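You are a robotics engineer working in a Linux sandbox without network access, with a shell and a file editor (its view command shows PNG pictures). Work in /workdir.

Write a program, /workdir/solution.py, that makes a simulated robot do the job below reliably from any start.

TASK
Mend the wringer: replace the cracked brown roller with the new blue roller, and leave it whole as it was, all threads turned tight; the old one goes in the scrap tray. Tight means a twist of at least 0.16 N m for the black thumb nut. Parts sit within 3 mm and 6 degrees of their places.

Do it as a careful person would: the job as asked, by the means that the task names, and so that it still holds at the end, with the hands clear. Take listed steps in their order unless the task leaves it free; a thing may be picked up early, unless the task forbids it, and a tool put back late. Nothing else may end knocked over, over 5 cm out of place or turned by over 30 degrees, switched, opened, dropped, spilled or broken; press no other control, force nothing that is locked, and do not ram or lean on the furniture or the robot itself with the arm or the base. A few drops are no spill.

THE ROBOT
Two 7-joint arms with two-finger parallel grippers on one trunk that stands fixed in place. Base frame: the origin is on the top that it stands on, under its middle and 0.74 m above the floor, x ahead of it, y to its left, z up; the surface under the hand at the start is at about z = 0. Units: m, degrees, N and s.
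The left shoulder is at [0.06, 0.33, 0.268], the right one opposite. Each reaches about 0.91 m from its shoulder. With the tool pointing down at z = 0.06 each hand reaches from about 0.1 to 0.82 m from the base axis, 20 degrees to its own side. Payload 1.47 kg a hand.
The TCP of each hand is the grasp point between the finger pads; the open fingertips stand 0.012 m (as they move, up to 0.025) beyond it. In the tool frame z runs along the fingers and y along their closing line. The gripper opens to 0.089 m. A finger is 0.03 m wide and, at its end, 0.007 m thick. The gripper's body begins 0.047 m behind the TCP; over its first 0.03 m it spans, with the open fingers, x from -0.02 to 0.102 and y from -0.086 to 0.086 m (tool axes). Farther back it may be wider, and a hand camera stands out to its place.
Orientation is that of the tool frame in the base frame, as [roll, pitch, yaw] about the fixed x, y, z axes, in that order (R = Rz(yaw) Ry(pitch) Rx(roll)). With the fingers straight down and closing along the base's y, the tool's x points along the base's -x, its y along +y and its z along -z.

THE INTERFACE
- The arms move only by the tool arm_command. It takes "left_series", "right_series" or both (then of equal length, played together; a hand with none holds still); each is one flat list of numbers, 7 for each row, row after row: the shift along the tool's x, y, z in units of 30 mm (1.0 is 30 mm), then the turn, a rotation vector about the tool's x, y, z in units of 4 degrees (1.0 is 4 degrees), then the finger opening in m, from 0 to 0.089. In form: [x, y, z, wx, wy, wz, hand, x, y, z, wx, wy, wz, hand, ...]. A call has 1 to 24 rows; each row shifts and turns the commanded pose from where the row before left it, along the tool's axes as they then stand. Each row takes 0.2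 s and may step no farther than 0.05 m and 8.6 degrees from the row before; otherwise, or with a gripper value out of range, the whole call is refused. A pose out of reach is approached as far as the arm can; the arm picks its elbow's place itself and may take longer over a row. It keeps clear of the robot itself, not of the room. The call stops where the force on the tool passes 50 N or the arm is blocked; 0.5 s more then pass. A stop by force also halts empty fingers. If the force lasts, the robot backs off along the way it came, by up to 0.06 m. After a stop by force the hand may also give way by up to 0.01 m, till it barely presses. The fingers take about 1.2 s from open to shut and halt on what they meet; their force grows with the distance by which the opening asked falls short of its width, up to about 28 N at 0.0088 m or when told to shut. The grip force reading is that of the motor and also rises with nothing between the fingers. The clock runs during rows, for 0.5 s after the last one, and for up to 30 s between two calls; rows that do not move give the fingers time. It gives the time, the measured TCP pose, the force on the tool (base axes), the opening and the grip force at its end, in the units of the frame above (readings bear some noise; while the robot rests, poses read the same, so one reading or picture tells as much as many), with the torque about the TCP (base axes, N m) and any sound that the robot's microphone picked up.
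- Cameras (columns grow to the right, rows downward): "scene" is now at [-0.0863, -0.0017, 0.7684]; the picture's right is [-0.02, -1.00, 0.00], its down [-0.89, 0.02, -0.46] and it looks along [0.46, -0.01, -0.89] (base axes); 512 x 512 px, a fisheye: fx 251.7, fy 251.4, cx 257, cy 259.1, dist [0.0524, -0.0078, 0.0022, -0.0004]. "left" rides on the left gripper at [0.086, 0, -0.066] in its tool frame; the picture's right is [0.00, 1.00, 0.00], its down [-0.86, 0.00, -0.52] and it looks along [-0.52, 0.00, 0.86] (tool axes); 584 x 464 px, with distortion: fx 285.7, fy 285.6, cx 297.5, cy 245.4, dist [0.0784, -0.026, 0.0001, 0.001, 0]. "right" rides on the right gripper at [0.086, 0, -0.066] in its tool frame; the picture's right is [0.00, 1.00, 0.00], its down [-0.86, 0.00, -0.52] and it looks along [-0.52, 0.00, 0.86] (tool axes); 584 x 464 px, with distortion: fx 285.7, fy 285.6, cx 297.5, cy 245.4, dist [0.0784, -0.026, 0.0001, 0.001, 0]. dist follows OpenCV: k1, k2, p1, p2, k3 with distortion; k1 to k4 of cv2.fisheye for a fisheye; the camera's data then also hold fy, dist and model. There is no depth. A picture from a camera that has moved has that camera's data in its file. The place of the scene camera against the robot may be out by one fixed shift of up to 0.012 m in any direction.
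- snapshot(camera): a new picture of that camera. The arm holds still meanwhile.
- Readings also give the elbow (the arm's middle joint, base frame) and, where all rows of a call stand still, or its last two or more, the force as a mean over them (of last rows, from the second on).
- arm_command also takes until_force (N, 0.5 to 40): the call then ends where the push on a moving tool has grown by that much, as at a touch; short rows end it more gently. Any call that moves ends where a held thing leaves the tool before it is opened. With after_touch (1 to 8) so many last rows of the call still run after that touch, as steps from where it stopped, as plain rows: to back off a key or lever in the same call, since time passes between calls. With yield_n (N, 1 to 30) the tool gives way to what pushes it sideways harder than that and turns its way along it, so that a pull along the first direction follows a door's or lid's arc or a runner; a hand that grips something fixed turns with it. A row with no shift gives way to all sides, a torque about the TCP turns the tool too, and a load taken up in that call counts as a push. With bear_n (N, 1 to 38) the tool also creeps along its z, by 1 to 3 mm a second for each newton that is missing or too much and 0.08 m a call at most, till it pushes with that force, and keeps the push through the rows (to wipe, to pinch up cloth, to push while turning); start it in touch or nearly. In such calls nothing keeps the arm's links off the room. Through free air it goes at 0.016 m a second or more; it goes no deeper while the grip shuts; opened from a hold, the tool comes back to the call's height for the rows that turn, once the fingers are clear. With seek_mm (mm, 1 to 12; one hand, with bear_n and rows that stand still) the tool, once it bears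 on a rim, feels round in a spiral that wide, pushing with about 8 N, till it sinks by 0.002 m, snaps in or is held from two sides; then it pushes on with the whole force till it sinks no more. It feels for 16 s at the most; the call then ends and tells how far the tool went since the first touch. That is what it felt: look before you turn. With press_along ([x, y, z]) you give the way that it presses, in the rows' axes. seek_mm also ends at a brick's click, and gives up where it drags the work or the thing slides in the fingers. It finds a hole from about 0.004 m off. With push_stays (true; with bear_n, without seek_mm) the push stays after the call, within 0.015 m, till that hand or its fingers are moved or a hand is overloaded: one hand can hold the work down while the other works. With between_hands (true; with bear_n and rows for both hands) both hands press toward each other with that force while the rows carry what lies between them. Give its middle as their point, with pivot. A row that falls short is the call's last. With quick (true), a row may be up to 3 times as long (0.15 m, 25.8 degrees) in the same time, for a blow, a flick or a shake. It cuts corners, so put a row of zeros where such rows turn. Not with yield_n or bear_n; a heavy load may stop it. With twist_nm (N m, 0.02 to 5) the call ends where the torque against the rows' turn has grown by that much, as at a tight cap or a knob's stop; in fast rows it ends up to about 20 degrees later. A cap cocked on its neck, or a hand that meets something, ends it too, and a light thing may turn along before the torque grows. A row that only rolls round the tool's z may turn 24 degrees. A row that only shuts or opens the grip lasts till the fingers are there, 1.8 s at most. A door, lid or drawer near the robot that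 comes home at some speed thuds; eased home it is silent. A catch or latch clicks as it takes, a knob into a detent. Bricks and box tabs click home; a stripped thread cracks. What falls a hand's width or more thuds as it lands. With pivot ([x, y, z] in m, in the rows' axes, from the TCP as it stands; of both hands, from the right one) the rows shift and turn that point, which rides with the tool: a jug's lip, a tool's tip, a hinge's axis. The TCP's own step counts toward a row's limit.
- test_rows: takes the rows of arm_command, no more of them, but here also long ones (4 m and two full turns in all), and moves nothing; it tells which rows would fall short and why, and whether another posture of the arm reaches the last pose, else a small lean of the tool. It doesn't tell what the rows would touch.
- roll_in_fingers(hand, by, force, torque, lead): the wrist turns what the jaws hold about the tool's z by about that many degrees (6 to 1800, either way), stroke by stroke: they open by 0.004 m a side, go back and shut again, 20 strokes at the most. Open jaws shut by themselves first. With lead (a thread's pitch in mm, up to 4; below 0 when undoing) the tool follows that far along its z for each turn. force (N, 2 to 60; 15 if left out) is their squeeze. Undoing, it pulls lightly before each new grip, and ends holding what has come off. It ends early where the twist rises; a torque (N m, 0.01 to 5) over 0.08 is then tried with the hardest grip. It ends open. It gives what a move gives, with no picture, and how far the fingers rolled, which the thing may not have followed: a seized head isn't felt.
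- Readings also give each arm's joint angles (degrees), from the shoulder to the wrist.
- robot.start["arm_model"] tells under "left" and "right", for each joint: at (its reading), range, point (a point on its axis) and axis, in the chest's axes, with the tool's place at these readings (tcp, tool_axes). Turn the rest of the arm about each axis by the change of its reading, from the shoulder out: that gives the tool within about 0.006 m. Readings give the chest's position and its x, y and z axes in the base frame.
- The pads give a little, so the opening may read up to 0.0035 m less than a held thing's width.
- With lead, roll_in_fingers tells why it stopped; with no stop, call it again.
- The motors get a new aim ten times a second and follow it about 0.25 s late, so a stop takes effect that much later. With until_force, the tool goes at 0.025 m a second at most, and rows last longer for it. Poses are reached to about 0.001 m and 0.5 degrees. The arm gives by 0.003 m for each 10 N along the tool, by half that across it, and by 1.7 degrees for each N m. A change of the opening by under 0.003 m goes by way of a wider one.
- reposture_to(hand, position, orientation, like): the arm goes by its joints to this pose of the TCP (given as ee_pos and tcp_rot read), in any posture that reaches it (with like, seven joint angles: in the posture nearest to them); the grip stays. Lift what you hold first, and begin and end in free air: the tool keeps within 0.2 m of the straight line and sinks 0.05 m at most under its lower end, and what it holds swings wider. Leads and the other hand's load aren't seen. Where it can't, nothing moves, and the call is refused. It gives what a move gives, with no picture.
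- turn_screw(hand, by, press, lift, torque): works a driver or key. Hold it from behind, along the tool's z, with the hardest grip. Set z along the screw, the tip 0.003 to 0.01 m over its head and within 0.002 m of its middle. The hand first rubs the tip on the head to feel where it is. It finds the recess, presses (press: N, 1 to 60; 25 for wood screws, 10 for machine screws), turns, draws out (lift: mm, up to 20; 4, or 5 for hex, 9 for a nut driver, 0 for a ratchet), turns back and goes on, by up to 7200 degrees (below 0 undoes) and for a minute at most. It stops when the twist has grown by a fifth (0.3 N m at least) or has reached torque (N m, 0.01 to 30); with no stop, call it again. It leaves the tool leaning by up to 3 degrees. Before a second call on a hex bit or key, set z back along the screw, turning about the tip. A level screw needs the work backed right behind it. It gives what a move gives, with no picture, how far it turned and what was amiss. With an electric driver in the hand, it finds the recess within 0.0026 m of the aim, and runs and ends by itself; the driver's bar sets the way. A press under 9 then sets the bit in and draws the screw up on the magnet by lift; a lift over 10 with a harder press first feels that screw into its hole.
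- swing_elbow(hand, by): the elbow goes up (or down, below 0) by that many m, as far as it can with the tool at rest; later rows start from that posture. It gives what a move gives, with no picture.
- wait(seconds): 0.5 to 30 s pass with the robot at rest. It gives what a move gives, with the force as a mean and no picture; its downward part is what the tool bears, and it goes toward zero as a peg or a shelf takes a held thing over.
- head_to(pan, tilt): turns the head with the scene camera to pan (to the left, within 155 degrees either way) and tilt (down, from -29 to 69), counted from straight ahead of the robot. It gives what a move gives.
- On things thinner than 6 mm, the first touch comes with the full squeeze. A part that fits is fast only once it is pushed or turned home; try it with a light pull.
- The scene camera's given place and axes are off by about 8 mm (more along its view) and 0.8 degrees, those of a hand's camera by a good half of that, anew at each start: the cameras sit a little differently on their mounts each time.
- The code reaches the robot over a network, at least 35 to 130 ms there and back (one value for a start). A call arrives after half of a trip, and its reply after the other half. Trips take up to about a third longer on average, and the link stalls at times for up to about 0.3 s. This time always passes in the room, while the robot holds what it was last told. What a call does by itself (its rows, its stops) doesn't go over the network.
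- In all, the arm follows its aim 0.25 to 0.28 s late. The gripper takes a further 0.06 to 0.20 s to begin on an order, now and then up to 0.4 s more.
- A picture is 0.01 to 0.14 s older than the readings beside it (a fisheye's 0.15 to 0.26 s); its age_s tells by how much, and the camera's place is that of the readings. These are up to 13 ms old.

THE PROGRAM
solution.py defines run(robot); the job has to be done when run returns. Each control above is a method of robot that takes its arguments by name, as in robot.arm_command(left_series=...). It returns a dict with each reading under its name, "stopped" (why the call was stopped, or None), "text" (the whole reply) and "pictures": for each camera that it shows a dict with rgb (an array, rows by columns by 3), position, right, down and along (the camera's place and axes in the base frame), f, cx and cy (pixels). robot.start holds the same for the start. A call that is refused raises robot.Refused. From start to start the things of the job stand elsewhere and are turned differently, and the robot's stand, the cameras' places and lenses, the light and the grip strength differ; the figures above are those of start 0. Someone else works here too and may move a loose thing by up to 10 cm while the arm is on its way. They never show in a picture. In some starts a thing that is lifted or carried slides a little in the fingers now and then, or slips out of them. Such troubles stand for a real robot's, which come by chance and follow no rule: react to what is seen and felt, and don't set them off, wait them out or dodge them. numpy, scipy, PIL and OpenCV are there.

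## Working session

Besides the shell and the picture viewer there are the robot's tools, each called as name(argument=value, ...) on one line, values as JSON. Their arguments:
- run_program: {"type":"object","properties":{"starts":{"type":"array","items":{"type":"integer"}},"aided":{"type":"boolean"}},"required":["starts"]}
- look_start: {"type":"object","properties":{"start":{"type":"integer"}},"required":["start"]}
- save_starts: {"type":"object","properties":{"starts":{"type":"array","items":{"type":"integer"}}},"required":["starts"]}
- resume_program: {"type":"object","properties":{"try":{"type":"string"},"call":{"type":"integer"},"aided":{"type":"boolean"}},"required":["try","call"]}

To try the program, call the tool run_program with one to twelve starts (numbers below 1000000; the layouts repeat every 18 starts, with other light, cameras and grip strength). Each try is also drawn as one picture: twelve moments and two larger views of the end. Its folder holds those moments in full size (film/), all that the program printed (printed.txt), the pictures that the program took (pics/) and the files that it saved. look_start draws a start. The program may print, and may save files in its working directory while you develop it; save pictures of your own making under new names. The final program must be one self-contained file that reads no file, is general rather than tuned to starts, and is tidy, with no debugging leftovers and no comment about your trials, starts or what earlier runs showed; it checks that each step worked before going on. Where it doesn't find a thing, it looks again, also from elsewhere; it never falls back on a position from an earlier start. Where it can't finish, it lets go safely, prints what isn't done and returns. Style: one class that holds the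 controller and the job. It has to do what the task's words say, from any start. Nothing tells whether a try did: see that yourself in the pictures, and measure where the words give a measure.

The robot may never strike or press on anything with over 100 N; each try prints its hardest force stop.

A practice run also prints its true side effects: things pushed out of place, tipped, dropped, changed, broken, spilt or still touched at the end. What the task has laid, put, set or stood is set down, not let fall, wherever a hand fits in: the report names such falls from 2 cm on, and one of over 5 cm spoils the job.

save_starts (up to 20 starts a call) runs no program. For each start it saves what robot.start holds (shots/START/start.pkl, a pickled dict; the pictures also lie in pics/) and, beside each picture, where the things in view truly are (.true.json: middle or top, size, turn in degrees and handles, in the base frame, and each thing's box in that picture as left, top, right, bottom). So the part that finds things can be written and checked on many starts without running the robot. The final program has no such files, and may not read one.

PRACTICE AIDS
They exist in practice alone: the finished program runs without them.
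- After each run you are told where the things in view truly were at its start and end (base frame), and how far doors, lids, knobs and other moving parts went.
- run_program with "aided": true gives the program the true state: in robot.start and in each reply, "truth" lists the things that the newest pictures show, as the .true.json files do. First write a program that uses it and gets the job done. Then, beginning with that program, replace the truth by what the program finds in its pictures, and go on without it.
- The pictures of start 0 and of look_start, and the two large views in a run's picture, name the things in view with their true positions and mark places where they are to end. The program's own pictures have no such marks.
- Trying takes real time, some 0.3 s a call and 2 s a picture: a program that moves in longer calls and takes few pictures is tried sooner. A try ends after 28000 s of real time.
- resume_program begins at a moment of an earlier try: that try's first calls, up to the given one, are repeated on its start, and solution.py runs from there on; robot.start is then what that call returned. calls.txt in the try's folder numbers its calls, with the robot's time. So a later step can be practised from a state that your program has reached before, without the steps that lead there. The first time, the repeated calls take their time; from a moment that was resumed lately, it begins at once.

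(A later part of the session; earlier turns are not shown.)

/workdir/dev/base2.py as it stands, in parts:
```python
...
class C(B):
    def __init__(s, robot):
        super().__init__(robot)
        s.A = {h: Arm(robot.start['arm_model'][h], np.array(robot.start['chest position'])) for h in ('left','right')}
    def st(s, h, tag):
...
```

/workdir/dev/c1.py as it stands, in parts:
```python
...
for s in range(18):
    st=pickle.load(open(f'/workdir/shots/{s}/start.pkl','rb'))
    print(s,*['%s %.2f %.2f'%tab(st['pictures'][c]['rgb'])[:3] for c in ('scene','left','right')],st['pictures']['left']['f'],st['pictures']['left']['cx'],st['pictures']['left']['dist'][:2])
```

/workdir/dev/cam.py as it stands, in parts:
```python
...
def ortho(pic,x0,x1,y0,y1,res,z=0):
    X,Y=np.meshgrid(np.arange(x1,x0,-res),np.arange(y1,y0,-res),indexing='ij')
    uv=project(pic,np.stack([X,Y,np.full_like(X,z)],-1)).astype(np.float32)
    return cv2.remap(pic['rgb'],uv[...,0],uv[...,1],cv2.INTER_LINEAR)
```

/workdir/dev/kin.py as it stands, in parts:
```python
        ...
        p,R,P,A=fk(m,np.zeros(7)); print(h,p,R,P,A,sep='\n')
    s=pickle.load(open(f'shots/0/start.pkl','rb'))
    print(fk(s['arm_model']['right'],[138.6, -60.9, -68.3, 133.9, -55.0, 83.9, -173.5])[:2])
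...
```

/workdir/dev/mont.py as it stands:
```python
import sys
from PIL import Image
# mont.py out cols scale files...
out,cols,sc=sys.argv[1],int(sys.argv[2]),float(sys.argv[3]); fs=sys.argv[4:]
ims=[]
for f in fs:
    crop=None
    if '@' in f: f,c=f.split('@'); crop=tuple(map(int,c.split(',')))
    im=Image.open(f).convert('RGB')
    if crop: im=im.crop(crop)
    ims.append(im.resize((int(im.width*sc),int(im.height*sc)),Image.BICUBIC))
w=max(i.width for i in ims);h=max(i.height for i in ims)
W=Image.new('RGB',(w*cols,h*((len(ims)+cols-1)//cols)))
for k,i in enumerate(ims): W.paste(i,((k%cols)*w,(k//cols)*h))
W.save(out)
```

View /tmp/m.png

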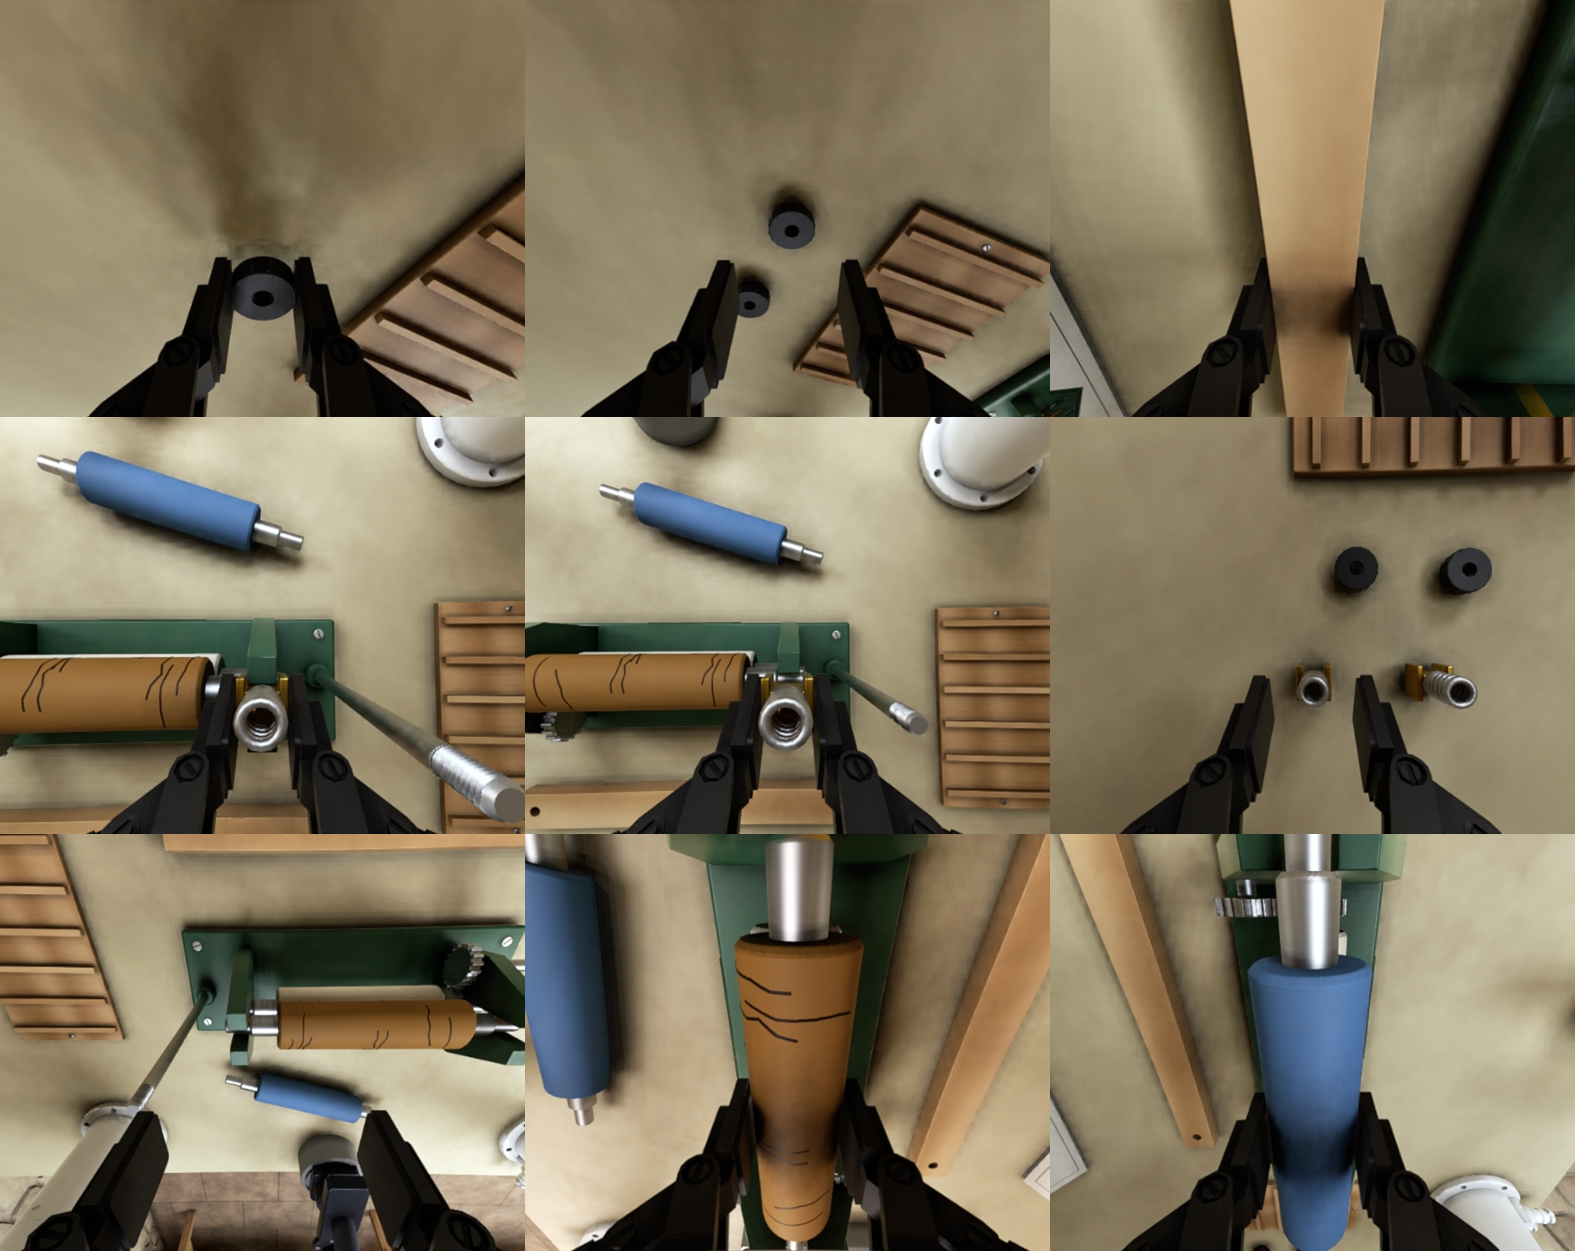

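View /tmp/m2.png

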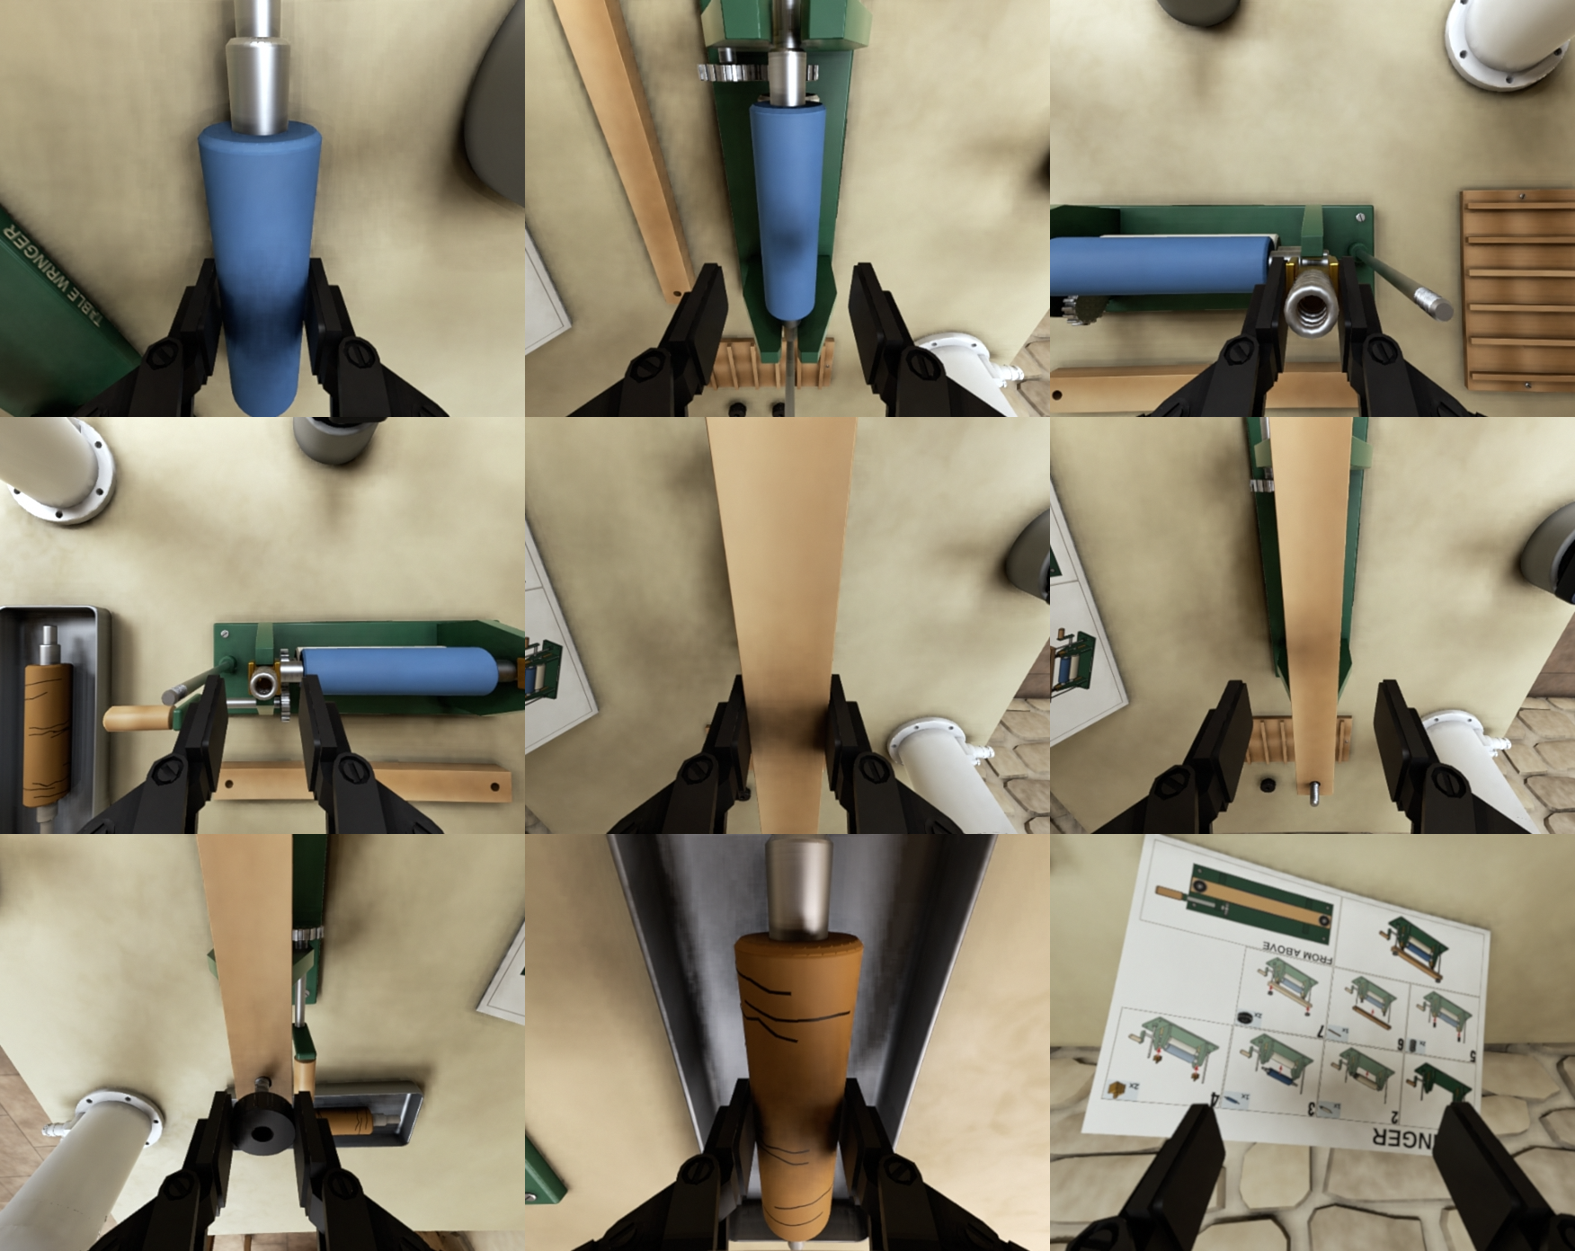

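```bash
cd /workdir; for s in 0 3 18 31 36 49 54; do echo == $s; grep -E "TRUTH nut|unseen|^rep|STOP" runs/008_start$s/log.txt | grep -B1 -A1 -E "TRUTH nut|unseen nut" | grep -v "^--" | cut -c1-215 | awk '{ if ($1=="rep") {print "   rep t",$2, $(NF-14), $(NF-13), $(NF-12), $(NF-11), $(NF-10), $(NF-9), $(NF-8), $(NF-7), $(NF-6), $(NF-5), $(NF-4), $(NF-3)} else print }' | head -16; done
```

```text
== 0
   rep t 5.8 -1.0] T [0.01, 0.03, 0.02] w 0.089 0.1 [41, -32, 1, 137,
TRUTH nut [0.295, 0.12, 0.25] 141.0 0 in tool [-0.3  0.2 19. ]
   rep t 88.9 1.2] T [0.0, 0.02, 0.03] w 0.0292 24.2 [-21, -41, 0, 145,
TRUTH nut [0.315, 0.43, 0.251] 48.0 0 in tool [-0.2  0.4 18.5]
TRUTH nut [0.314, 0.43, 0.009] 47.0 0 in tool [-0.6  0.4 18.3]
TRUTH nut [0.314, 0.43, 0.009] 47.0 0 in tool [-0.7  0.4 18.2]
   rep t 99.8 0.3] T [0.03, -0.01, 0.0] w 0.0501 0.0 [67, 17, -2, 86,
TRUTH nut [0.295, -0.18, 0.251] 138.0 0 in tool [ 0.7 -0.  19.4]
   rep t 185.6 1, 71, 4] stopped (left hand): the held thing left the tool;
== 3
   rep t 5.8 0.1] T [-0.04, -0.01, 0.01] w 0.0885 0.2 [41, -32, 0, 137,
TRUTH nut [0.295, 0.121, 0.251] 148.0 0 in tool [ 0.4  0.  18.7]
   rep t 93.1 -0.8] T [0.0, 0.0, 0.01] w 0.0309 27.3 [-21, -41, 0, 145,
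TRUTH nut [0.315, 0.43, 0.251] 61.0 0 in tool [ 0.5  0.3 18.7]
TRUTH nut [0.316, 0.429, 0.009] 61.0 0 in tool [ 0.6 -0.1 18.4]
TRUTH nut [0.316, 0.429, 0.009] 61.0 0 in tool [ 0.5 -0.  18.4]
   rep t 102.8 -0.6] T [0.03, -0.03, 0.01] w 0.0497 0.1 [66, 17, -1, 86,
TRUTH nut [0.295, -0.181, 0.251] 138.0 0 in tool [-0.8 -0.4 18.5]
   rep t 193.0 -0.2] T [-0.02, 0.0, 0.0] w 0.0299 25.0 [-16, -25, -1, 134,
TRUTH nut [0.394, 0.43, 0.251] 77.0 0 in tool [-0.8 -0.5 18.7]
TRUTH nut [0.396, 0.431, 0.009] 77.0 0 in tool [-0.   0.  18.4]
TRUTH nut [0.395, 0.431, 0.009] 77.0 0 in tool [ 0.2 -0.1 18.3]
   rep t 206.7 0.3] T [-0.02, -0.03, 0.02] w 0.0595 0.0 [55, -9, 2, 120,
== 18
   rep t 5.7 -0.6] T [0.01, 0.02, 0.01] w 0.0886 0.0 [41, -32, 0, 137,
TRUTH nut [0.295, 0.119, 0.251] 147.0 0 in tool [ 0.1 -0.  19.4]
   rep t 106.4 -0.1] T [0.02, 0.04, -0.02] w 0.0308 27.8 [-21, -41, -1, 145,
TRUTH nut [0.315, 0.43, 0.251] 61.0 0 in tool [ 0.4  0.2 19.1]
TRUTH nut [0.315, 0.43, 0.009] 60.0 0 in tool [-0.2 -0.6 18.9]
TRUTH nut [0.315, 0.43, 0.009] 60.0 0 in tool [-0.6  0.5 18.7]
   rep t 118.7 -0.6] T [0.0, -0.03, 0.02] w 0.0495 0.0 [66, 17, -1, 86,
TRUTH nut [0.294, -0.181, 0.251] 139.0 0 in tool [-0.7 -0.5 19. ]
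   rep t 210.8 -1, 71, 30] stopped (left hand): the held thing left the tool;
== 31
   rep t 5.9 -0.1] T [-0.02, 0.02, 0.03] w 0.0887 0.1 [34, -39, 0, 141,
TRUTH nut [0.295, 0.171, 0.25] 152.0 0 in tool [-0.2 -0.3 19.9]
   rep t 90.8 -0.7] T [0.0, 0.03, 0.0] w 0.0296 24.6 [-29, -36, -1, 142,
TRUTH nut [0.315, 0.48, 0.251] 59.0 0 in tool [ 0.5  0.1 18.8]
TRUTH nut [0.315, 0.481, 0.009] 59.0 0 in tool [-0.1 -0.  18.9]
TRUTH nut [0.315, 0.481, 0.009] 58.0 0 in tool [-0.1 -0.  18.9]
   rep t 100.7 -0.3] T [0.01, 0.05, 0.01] w 0.0494 0.0 [60, 8, 3, 99,
TRUTH nut [0.294, -0.13, 0.251] 140.0 0 in tool [-0.2 -0.3 19. ]
   rep t 184.8 -0.4] T [-0.01, 0.02, -0.01] w 0.0304 26.9 [-24, -21, 0, 131,
TRUTH nut [0.394, 0.48, 0.25] 77.0 0 in tool [-0.7 -0.5 19.8]
TRUTH nut [0.394, 0.479, 0.009] 77.0 0 in tool [-1.  -0.1 18.9]
TRUTH nut [0.394, 0.479, 0.009] 77.0 0 in tool [-1.  -0.1 18.9]
   rep t 196.9 -0.6] T [0.03, 0.02, -0.01] w 0.0595 0.1 [52, -17, 1, 127,
   rep t 417.1 -0.5] T [0.0, -0.01, -0.02] w 0.0506 0.0 [-30, -36, -1, 142,
TRUTH nut [0.315, 0.48, 0.25] 58.0 1 in tool [ 0.9  0.4 18.4]
   rep t 430.6 -0.1] T [-0.01, -0.03, 0.03] w 0.0296 22.5 [33, -39, 1, 144,
== 36
   rep t 5.9 -0.4] T [-0.03, -0.01, -0.01] w 0.0889 0.1 [42, -32, 0, 137,
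TRUTH nut [0.295, 0.121, 0.251] 148.0 0 in tool [ 0.3  0.6 19.3]
   rep t 99.3 0.5] T [0.0, -0.04, -0.02] w 0.0307 25.5 [-21, -41, -1, 145,
TRUTH nut [0.316, 0.43, 0.251] 61.0 0 in tool [ 0.8  0.3 19. ]
TRUTH nut [0.315, 0.43, 0.009] 61.0 0 in tool [ 0.5 -0.  18.3]
TRUTH nut [0.315, 0.43, 0.009] 61.0 0 in tool [ 0.5 -0.  18.2]
   rep t 111.2 0.2] T [0.0, 0.0, 0.01] w 0.0496 0.1 [66, 17, -1, 86,
TRUTH nut [0.295, -0.181, 0.251] 137.0 0 in tool [-0.3 -0.1 20. ]
   rep t 198.0 -0.8] T [0.01, 0.06, 0.01] w 0.0311 27.1 [-16, -25, 0, 134,
TRUTH nut [0.394, 0.43, 0.25] 69.0 0 in tool [-0.4  0.  19.7]
TRUTH nut [0.395, 0.43, 0.009] 69.0 0 in tool [ 0.   0.  19.3]
TRUTH nut [0.394, 0.43, 0.009] 69.0 0 in tool [-0.8 -0.3 19.3]
   rep t 209.8 0.5] T [0.0, 0.0, 0.02] w 0.0597 0.0 [54, -9, 3, 120,
== 49
   rep t 5.9 -0.2] T [0.02, -0.03, -0.03] w 0.0887 0.0 [34, -39, 0, 141,
TRUTH nut [0.295, 0.171, 0.25] 152.0 0 in tool [ 0.2 -0.4 19.9]
   rep t 91.8 -0.4] T [0.0, 0.0, -0.02] w 0.0305 27.7 [-29, -36, -1, 142,
TRUTH nut [0.316, 0.481, 0.25] 67.0 0 in tool [ 1.1  0.1 19.9]
TRUTH nut [0.316, 0.481, 0.009] 66.0 0 in tool [ 0.9  0.1 19. ]
TRUTH nut [0.315, 0.48, 0.009] 66.0 0 in tool [ 0.4 -0.5 18.8]
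   rep t 104.6 0.0] T [-0.03, 0.02, 0.0] w 0.0494 0.2 [63, 7, 0, 99,
TRUTH nut [0.294, -0.131, 0.25] 140.0 0 in tool [-0.9  0.2 19.6]
   rep t 197.3 -0.9] T [-0.04, -0.01, 0.0] w 0.0302 27.1 [-24, -22, 0, 131,
TRUTH nut [0.394, 0.479, 0.25] 77.0 0 in tool [-1.1  0.4 19.7]
TRUTH nut [0.396, 0.48, 0.009] 77.0 0 in tool [-0.3 -0.2 19. ]
TRUTH nut [0.395, 0.48, 0.009] 77.0 0 in tool [-1.1 -0.5 19. ]
   rep t 211.3 0.0] T [-0.01, -0.01, -0.04] w 0.0599 0.0 [51, -17, 2, 127,
   rep t 442.1 -0.5] T [0.03, 0.02, 0.02] w 0.0501 0.0 [-30, -36, -1, 142,
TRUTH nut [0.315, 0.483, 0.25] 65.0 1 in tool [ 0.3 -0.2 19.6]
   rep t 455.2 0, 75, 68] stopped (left hand): the held thing left the tool;
== 54
   rep t 5.9 0.1] T [-0.06, -0.03, -0.01] w 0.089 0.1 [41, -32, 0, 137,
TRUTH nut [0.295, 0.121, 0.251] 149.0 0 in tool [-0.5  0.  18.6]
   rep t 88.0 0.5] T [-0.02, 0.02, 0.03] w 0.0309 26.4 [-21, -41, 0, 145,
TRUTH nut [0.315, 0.43, 0.251] 62.0 0 in tool [ 0.1  0.1 19. ]
TRUTH nut [0.315, 0.432, 0.009] 62.0 0 in tool [ 0.1  0.4 18.6]
TRUTH nut [0.315, 0.432, 0.009] 62.0 0 in tool [ 0.1  0.4 18.5]
   rep t 98.3 0.1] T [-0.03, -0.01, -0.01] w 0.0496 0.0 [66, 17, -1, 86,
TRUTH nut [0.296, -0.18, 0.25] 138.0 0 in tool [-0.2  0.3 20.1]
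   rep t 180.7 -0.2] T [0.04, 0.01, 0.01] w 0.0303 27.3 [-16, -25, -1, 134,
TRUTH nut [0.394, 0.43, 0.25] 70.0 0 in tool [-0.4  0.1 20. ]
TRUTH nut [0.394, 0.43, 0.009] 70.0 0 in tool [-0.2  0.3 19.2]
TRUTH nut [0.394, 0.43, 0.009] 70.0 0 in tool [-0.2  0.3 19.1]
   rep t 194.0 -0.6] T [0.0, -0.01, 0.03] w 0.0595 0.0 [54, -9, 2, 120,
   rep t 415.9 -0.4] T [0.0, -0.01, 0.01] w 0.0505 0.1 [-21, -41, -1, 145,
TRUTH nut [0.316, 0.434, 0.25] 62.0 1 in tool [ 0.1 -0.5 17.7]
   rep t 427.6 -0.1] T [0.01, 0.01, -0.01] w 0.0306 25.9 [40, -32, 2, 139,
```

```bash
cd /workdir; for s in 0 18 31 49 54; do echo == $s; tail -n 7 runs/008_start$s/log.txt | cut -c1-260; done; tail -n 5 runs/008_start0/calls.txt | cut -c1-300; cat runs/008_start0/printed.txt | tail -5 | cut -c1-600
```

```text
== 0
back 174.4 [0.2951, -0.1798, 0.2222] [180.0, 0.1, 144.7] F [0.1, 0.2, 0.2] T [0.02, 0.04, 0.03] w 0.0419 0.0 [57, 18, 10, 95, -3, 67, -148]  
turned 178.6 [0.2949, -0.1803, 0.2235] [-179.9, -0.1, 84.9] F [0.7, 0.5, -0.1] T [-0.05, -0.02, 0.0] w 0.0304 26.6 [87, 20, -26, 94, 9, 68, 144]  
pull 179.9 [0.2944, -0.1801, 0.2295] [-179.9, -0.1, 84.8] F [0.14, 0.11, 0.09] T [0.03, 0.01, 0.0] w 0.0304 27.4 [87, 19, -25, 94, 9, 69, 144]  
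move 181.3 [0.2953, -0.1795, 0.2621] [-179.9, -0.1, 84.8] F [0.0, 0.4, 0.3] T [0.0, -0.01, -0.04] w 0.0304 27.5 [86, 18, -25, 90, 8, 74, 145]  
move 182.1 [0.295, -0.1807, 0.2704] [-179.9, -0.1, 84.8] F [0.2, -0.2, 0.0] T [0.0, 0.0, 0.01] w 0.0304 27.7 [86, 18, -25, 88, 8, 75, 145]  
TRUTH nut [0.295, -0.18, 0.251] 138.0 0 in tool [ 0.7 -0.  19.4]
rep 185.6 [0.4059, 0.4159, 0.2715] [179.5, -0.1, 18.8] F [-0.4, 0.6, 0.5] T [0.0, -0.02, 0.01] w 0.0202 0.0 [-14, -24, 0, 133, 1, 71, 4] stopped (left hand): the held thing left the tool; the commanded pose  
== 18
fine 199.8 [0.2955, -0.1796, 0.2224] [-180.0, 0.0, 144.8] F [0.7, -0.8, 0.1] T [-0.03, -0.02, 0.03] w 0.042 0.0 [56, 18, 10, 95, -4, 67, -148]  
turned 203.8 [0.2953, -0.18, 0.2226] [-179.8, -0.1, 85.4] F [-1.6, 3.3, 1.7] T [0.06, 0.02, 0.03] w 0.0303 26.8 [86, 20, -24, 95, 9, 68, 145]  
pull 205.3 [0.2958, -0.18, 0.2287] [-179.8, 0.0, 85.0] F [-1.12, 1.81, -1.19] T [0.04, 0.03, 0.02] w 0.0303 26.7 [86, 19, -24, 94, 9, 69, 144]  
move 206.7 [0.2942, -0.1806, 0.2624] [-179.9, 0.1, 85.0] F [-0.1, 0.5, -0.2] T [-0.02, -0.02, 0.02] w 0.0303 26.4 [86, 18, -24, 90, 8, 74, 145]  
move 207.6 [0.2946, -0.1803, 0.27] [-179.9, 0.1, 85.0] F [0.5, -0.3, 0.4] T [-0.02, -0.01, -0.03] w 0.0303 26.3 [85, 18, -24, 89, 8, 75, 145]  
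TRUTH nut [0.294, -0.181, 0.251] 139.0 0 in tool [-0.7 -0.5 19. ]
rep 210.8 [0.4504, 0.338, 0.28] [179.5, 0.1, 30.5] F [0.3, 0.7, -0.3] T [-0.17, 0.03, 0.04] w 0.0199 0.1 [4, -17, -5, 126, -1, 71, 30] stopped (left hand): the held thing left the tool; the commanded pose  
== 31
fingers rolled: 360.0
strokes: 3
{'stopped': None, 'time': 668.3, 'head pan, tilt': [-0.6, 52.9], 'fingers rolled': 360.0, 'strokes': 3}
TRUTH nut [0.295, -0.13, 0.198] 139.0 0 in tool [-0.2  0.  18.8]
move 669.4 [0.2944, -0.1297, 0.2788] [-179.9, 0.1, -93.0] F [-0.2, -0.4, 0.3] T [0.01, 0.02, 0.0] w 0.0503 0.2 [38, 8, 27, 100, -4, 73, -27]  
move 670.4 [0.2939, -0.1315, 0.3487] [-179.9, 0.1, -93.0] F [-0.5, 0.2, 0.2] T [-0.01, 0.01, -0.02] w 0.0503 0.1 [38, 9, 28, 87, -4, 85, -27]  
TRUTH [(' roller', [0.295, 0.02, 0.062], -90.0, 16), (' roller', [0.163, 0.114, 0.02], -4.0, 163), ('ure bar', [0.294, 0.021, 0.14], -90.0, 0), ('umb nut', [0.295, 0.17, 0.195], 147.0, 0), ('umb nut', [0.295, -0.13, 0.198], 139.0, 0), (' roller', [0.365, -0.33
== 49
fine 447.8 [0.3152, 0.4799, 0.0276] [179.9, 0.0, 30.6] F [-0.7, 0.0, 0.1] T [0.0, 0.0, -0.01] w 0.0501 0.0 [-28, -6, -2, 164, 0, 21, 0]  
fine 448.7 [0.3153, 0.48, 0.0277] [179.9, -0.1, 30.0] F [-0.1, -0.4, -0.7] T [-0.01, 0.0, 0.01] w 0.0501 0.0 [-28, -6, -2, 164, 0, 21, 0]  
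fine 449.5 [0.3152, 0.4805, 0.0288] [-179.7, 0.2, 30.6] F [0.0, 0.5, -0.1] T [-0.01, -0.01, 0.01] w 0.0501 0.0 [-29, -6, -2, 164, -1, 22, 1]  
grip0.020 450.9 [0.3152, 0.4806, 0.0288] [-179.7, 0.2, 30.6] F [0.05, -0.02, -0.09] T [0.01, -0.03, 0.01] w 0.0304 25.2 [-29, -6, -2, 164, -1, 22, 1]  
move 452.7 [0.315, 0.4826, 0.2696] [-179.7, 0.3, 30.6] F [0.4, 0.5, 0.0] T [0.0, 0.03, 0.01] w 0.0304 24.9 [-30, -36, -1, 142, -1, 74, 1]  
TRUTH nut [0.315, 0.483, 0.25] 65.0 1 in tool [ 0.3 -0.2 19.6]
rep 455.2 [0.3518, 0.3372, 0.2703] [-179.8, -0.2, 69.2] F [0.0, 0.6, -0.5] T [-0.04, -0.01, 0.0] w 0.0202 0.0 [-2, -37, 0, 142, 0, 75, 68] stopped (left hand): the held thing left the tool; the commanded pose  
== 54
fingers rolled: 360.0
strokes: 4
{'stopped': None, 'time': 671.5, 'head pan, tilt': [-5.3, 57.2], 'fingers rolled': 360.0, 'strokes': 4}
TRUTH nut [0.295, 0.12, 0.195] 151.0 0 in tool [-289.4   77.    17.5]
move 672.5 [0.294, -0.1798, 0.2744] [179.7, -0.2, -104.9] F [-0.6, -0.1, -0.4] T [0.0, 0.0, -0.03] w 0.0504 0.1 [43, 18, 27, 88, -8, 76, -34]  
move 673.6 [0.2954, -0.18, 0.3495] [179.8, -0.2, -104.9] F [0.1, 0.1, 0.8] T [0.01, 0.01, 0.02] w 0.0502 0.0 [45, 20, 27, 74, -8, 89, -34]  
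TRUTH [(' roller', [0.294, -0.03, 0.062], -90.0, 7), (' roller', [0.295, -0.029, 0.102], 90.0, 2), ('ure bar', [0.295, -0.03, 0.176], -90.0, 2), ('umb nut', [0.295, 0.12, 0.195], 151.0, 0), ('umb nut', [0.392, 0.491, 0.009], 72.0, 0), (' roller', [0.364, -0.38
85 179.9 s arm_command
86 181.3 s arm_command
87 182.1 s arm_command
88 182.1 s snapshot
89 185.6 s reposture_to
    ~~~~~^^^^^^^^^^^^^^^^^^^
  File "solution.py", line 184, in carry
    if b.last['stopped']: raise RuntimeError(key + b.last['stopped'])
                          ^^^^^^^^^^^^^^^^^^^^^^^^^^^^^^^^^^^^^^^^^^^
RuntimeError: nutstopped (left hand): the held thing left the tool; the commanded pose is now the measured one
```

```bash
cd /workdir; ls runs/008_start0 runs/008_start0/film runs/008_start0/pics | head -60; python3 dev/mont.py /tmp/m.png 1 1 runs/008_start18/film.png; python3 -c "
from PIL import Image; print(Image.open('/workdir/runs/008_start18/film.png').size)"
```

```text
runs/008_start0:
calls.txt
film
film.png
log.txt
nutpark0_post.pkl
nutpark0_post.png
nutpark0_pre.pkl
nutpark0_pre.png
pics
printed.txt
solution.py

runs/008_start0/film:
00_0s.png
01_12s.png
02_34s.png
03_47s.png
04_62s.png
05_82s.png
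06_94s.png
07_113s.png
08_130s.png
09_145s.png
10_174s.png
11_186s.png

runs/008_start0/pics:
000_left.json
000_left.png
000_right.json
000_right.png
000_scene.json
000_scene.png
050_left.json
050_left.png
053_left.json
053_left.png
057_left.json
057_left.png
060_left.json
060_left.png
062_left.json
062_left.png
064_left.json
064_left.png
112_left.json
112_left.png
(1280, 1000)
```

View /workdir/runs/008_start18/film.png

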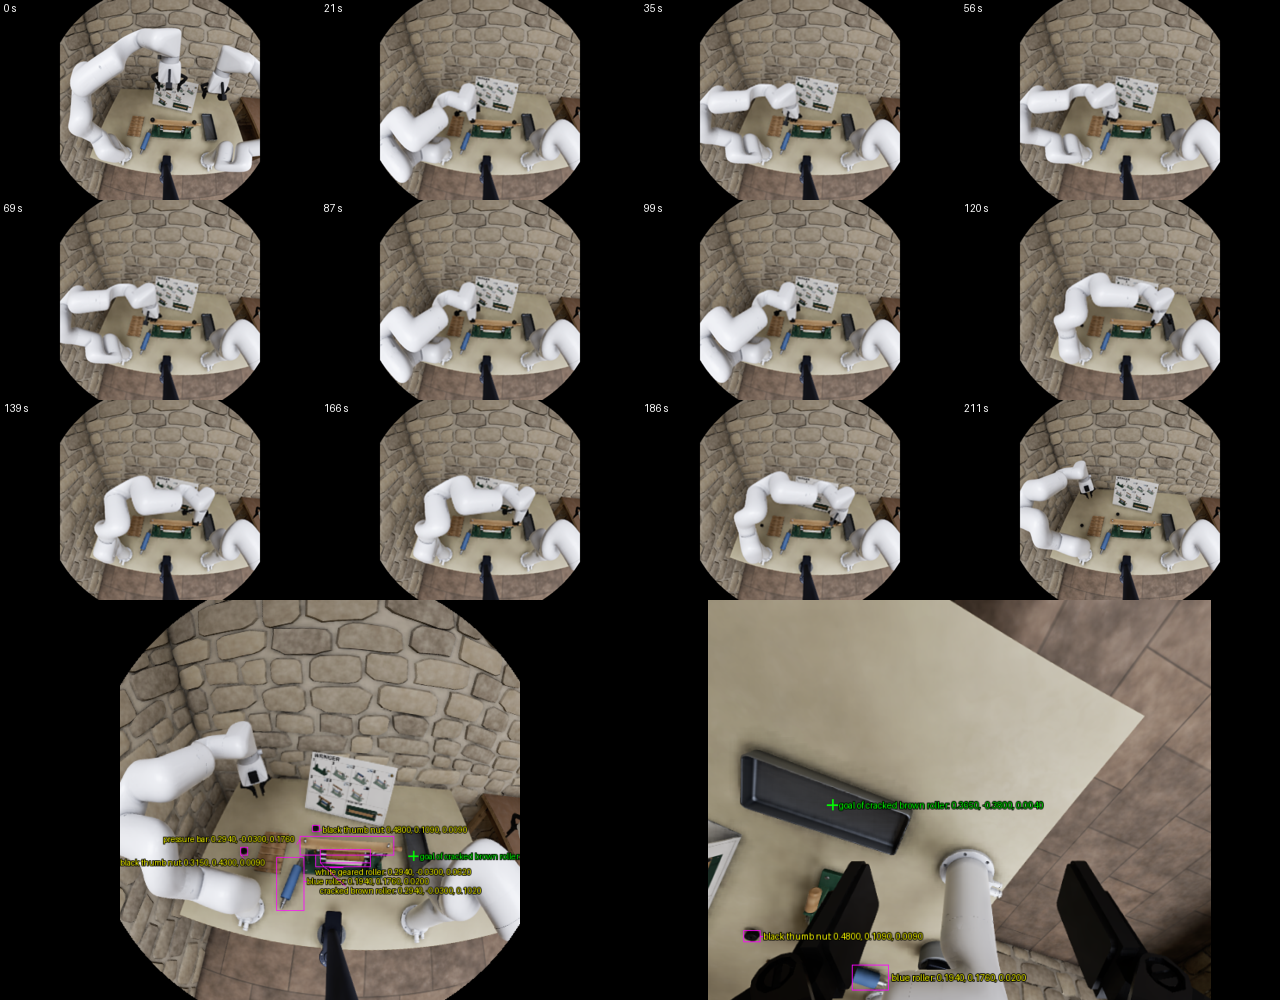

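```bash
cd /workdir; cat > dev/w1.py <<'E'
import pickle,numpy as np,cv2,sys
sys.path.insert(0,'dev'); from cam import *
ims=[]
for s in (0,7,12):
    st=pickle.load(open(f'shots/{s}/start.pkl','rb')); pic=st['pictures']['scene']
    for z in (-0.74,0):
        im=ortho(pic,-0.8,1.2,-1.0,1.4,0.005,z).copy()
        for v in np.arange(-1,1.41,0.2):
            c=int((1.4-v)/0.005); cv2.line(im,(c,0),(c,399),(255,0,0) if abs(v)<.01 else (0,255,255),1); cv2.putText(im,'%.1f'%v,(c+2,10),0,0.35,(255,255,255))
        for v in np.arange(-0.8,1.21,0.2):
            r=int((1.2-v)/0.005); cv2.line(im,(0,r),(479,r),(255,0,0) if abs(v)<.01 else (0,255,255),1); cv2.putText(im,'%.1f'%v,(2,r-2),0,0.35,(255,255,255))
        ims.append(im[:400,:480])
cv2.imwrite('/tmp/m.png',np.vstack([np.hstack(ims[0::2]),np.hstack(ims[1::2])])[:,:,::-1])
st=pickle.load(open('shots/0/start.pkl','rb')); print(st['arm_model']['left']); print({k:v for k,v in st['pictures']['left'].items() if k!='rgb'})
E
python3 dev/w1.py
```

```text
{'at': [36.39, -4.13, 4.2, 85.84, 0.3, 98.28, -139.37], 'range': [[-175.0, 175.0], [-116.0, 118.0], [-175.0, 175.0], [-3.0, 181.0], [-175.0, 175.0], [-95.0, 178.0], [-175.0, 175.0]], 'point': [[0.06, 0.33, 0.0], [0.06, 0.33, 0.0], [0.043, 0.3425, 0.2923], [0.0828, 0.3084, 0.296], [0.3313, 0.0947, 0.422], [0.3313, 0.0947, 0.422], [0.389, 0.0452, 0.325]], 'axis': [[0.0, 0.0, -1.0], [0.5933, 0.805, 0.0], [0.0579, -0.0427, -0.9974], [0.6506, 0.7594, 0.0053], [-0.751, 0.6444, -0.144], [0.6512, 0.7589, 0.0001], [0.0, -0.0001, 1.0]], 'slides': [False, False, False, False, False, False, False], 'tcp': [0.389, 0.0452, 0.1752], 'tool_axes': [[-1.0, 0.0, 0.0], [0.0, 1.0, 0.0001], [0.0, 0.0001, -1.0]]}
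{'position': array([0.3018, 0.0449, 0.5091]), 'right': array([4.e-04, 1.e+00, 5.e-04]), 'down': array([ 8.559e-01, -5.000e-04,  5.172e-01]), 'along': array([ 5.172e-01,  2.000e-04, -8.559e-01]), 'f': 285.7, 'cx': 297.5, 'cy': 245.4, 'fy': 285.6, 'dist': array([ 0.0784, -0.026 ,  0.0001,  0.001 ,  0.    ]), 'model': 'radial', 'age_s': 0.037}
```

View /tmp/m.png

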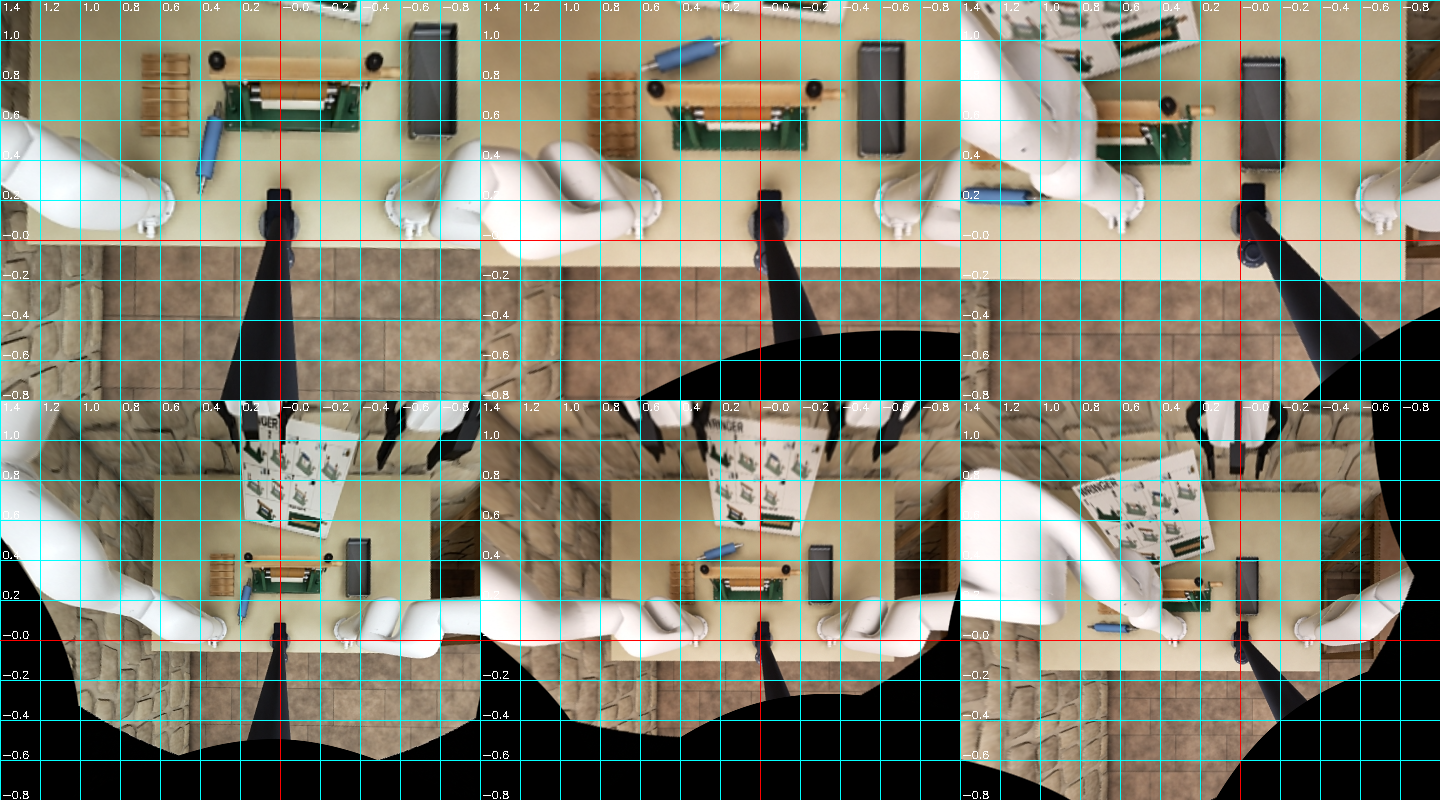

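```bash
cd /workdir; df -h . | tail -1; du -sh runs; python3 - <<'E'
import pickle,cv2,numpy as np,json
pic,tr,last=pickle.load(open('/workdir/runs/008_start13/bear0_pre.pkl','rb'))
print({k:v for k,v in pic.items() if k!='rgb'}); print([ (k,v) for k,v in last.items() if k not in('text','truth')][:12]); print(tr)
import glob
for f in sorted(glob.glob('/workdir/runs/008_start13/pics/*left.png')):
    im=cv2.imread(f)[:,:,::-1]
    if (im==pic['rgb']).all(): print(f, open(f[:-3]+'json').read())
E
python3 dev/mont.py /tmp/m.png 3 0.9 runs/002_start3/top0.png runs/002_start3/top2.png runs/002_start3/side0.png runs/002_start3/side1.png runs/002_start3/end0.png runs/007_start3/opena.png runs/007_start3/openc.png runs/007_start3/opend.png runs/007_start3/bar1.png
```

```text
/dev/vda        252G  1.9G   80G   3% /
444M	runs
{'position': array([0.2685, 0.1264, 0.2834]), 'right': array([-1.e-03,  1.e+00, -7.e-04]), 'down': array([ 0.9999,  0.001 , -0.012 ]), 'along': array([-1.200e-02, -7.000e-04, -9.999e-01]), 'f': 285.7, 'cx': 297.5, 'cy': 245.4, 'fy': 285.6, 'dist': array([ 0.0784, -0.026 ,  0.0001,  0.001 ,  0.    ]), 'model': 'radial', 'age_s': 0.03}
[('stopped', None), ('time', 387.2), ('left_ee_pos', [0.3063, 0.1257, 0.1816]), ('left_tcp_rot', [180.0, -31.9, -180.0]), ('left_contact_force', [0.1, 0.0, -2.3]), ('left_ft_torque', [0.01, 0.01, 0.0]), ('left_grip_width', 0.0241), ('left_finger_force', 28.3), ('left_joint angles', [28.0, -2.9, 0.8, 128.2, 14.9, 83.5, -156.8]), ('left_elbow', [0.0934, 0.3137, 0.5657]), ('right_ee_pos', [0.1999, -0.6199, 0.3502]), ('right_tcp_rot', [-180.0, 0.2, -64.8])]
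[{'name': 'white geared roller', 'centre': [0.295, 0.02, 0.062], 'size': [0.236, 0.04, 0.04], 'yaw': -90.0, 'tilt': 5, 'foot_top_z': [0.04, 0.083]}, {'name': 'blue roller', 'centre': [0.294, 0.021, 0.102], 'size': [0.236, 0.04, 0.04], 'yaw': 90.0, 'tilt': 4, 'foot_top_z': [0.08, 0.123]}, {'name': 'pressure bar', 'centre': [0.434, 0.021, 0.01], 'size': [0.336, 0.034, 0.02], 'yaw': -90.0, 'tilt': 0, 'foot_top_z': [0.0, 0.02]}, {'name': 'bronze bearing', 'centre': [0.295, 0.126, 0.168], 'size': [0.024, 0.024, 0.042], 'yaw': -90.0, 'tilt': 0, 'foot_top_z': [0.147, 0.189]}, {'name': 'pressure spring', 'centre': [0.295, 0.126, 0.19], 'size': [0.018, 0.018, 0.03], 'yaw': -90.0, 'tilt': 0, 'foot_top_z': [0.175, 0.205]}, {'name': 'black thumb nut', 'centre': [0.316, 0.481, 0.009], 'size': [0.031, 0.031, 0.017], 'yaw': 67.0, 'tilt': 0, 'foot_top_z': [0.0, 0.017]}, {'name': 'black thumb nut', 'centre': [0.394, 0.478, 0.009], 'size': [0.031, 0.031, 0.017], 'yaw': 79.0, 'tilt': 0, 'foot_top_z': [0.0, 0.017]}, {'name': 'cracked brown roller', 'centre': [0.366, -0.331, 0.024], 'size': [0.236, 0.04, 0.04], 'yaw': -180.0, 'tilt': 6, 'foot_top_z': [0.002, 0.046]}, {'name': 'wringer scrap', 'top': [0.365, -0.33, 0.004], 'size': [0.104, 0.274], 'yaw': -90.0}, {'name': 'leaflet', 'centre': [0.669, 0.025, 0.133], 'size': [0.42, 0.193, 0.265], 'yaw': -97.0, 'tilt': 0, 'foot_top_z': [0.0, 0.265]}]
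/workdir/runs/008_start13/pics/329_left.png {"position": [0.2685, 0.1264, 0.2834], "right": [-0.001, 1.0, -0.0007], "down": [0.9999, 0.001, -0.012], "along": [-0.012, -0.0007, -0.9999], "f": 285.7, "cx": 297.5, "cy": 245.4, "fy": 285.6, "dist": [0.0784, -0.026, 0.0001, 0.001, 0], "model": "radial", "age_s": 0.03}
```

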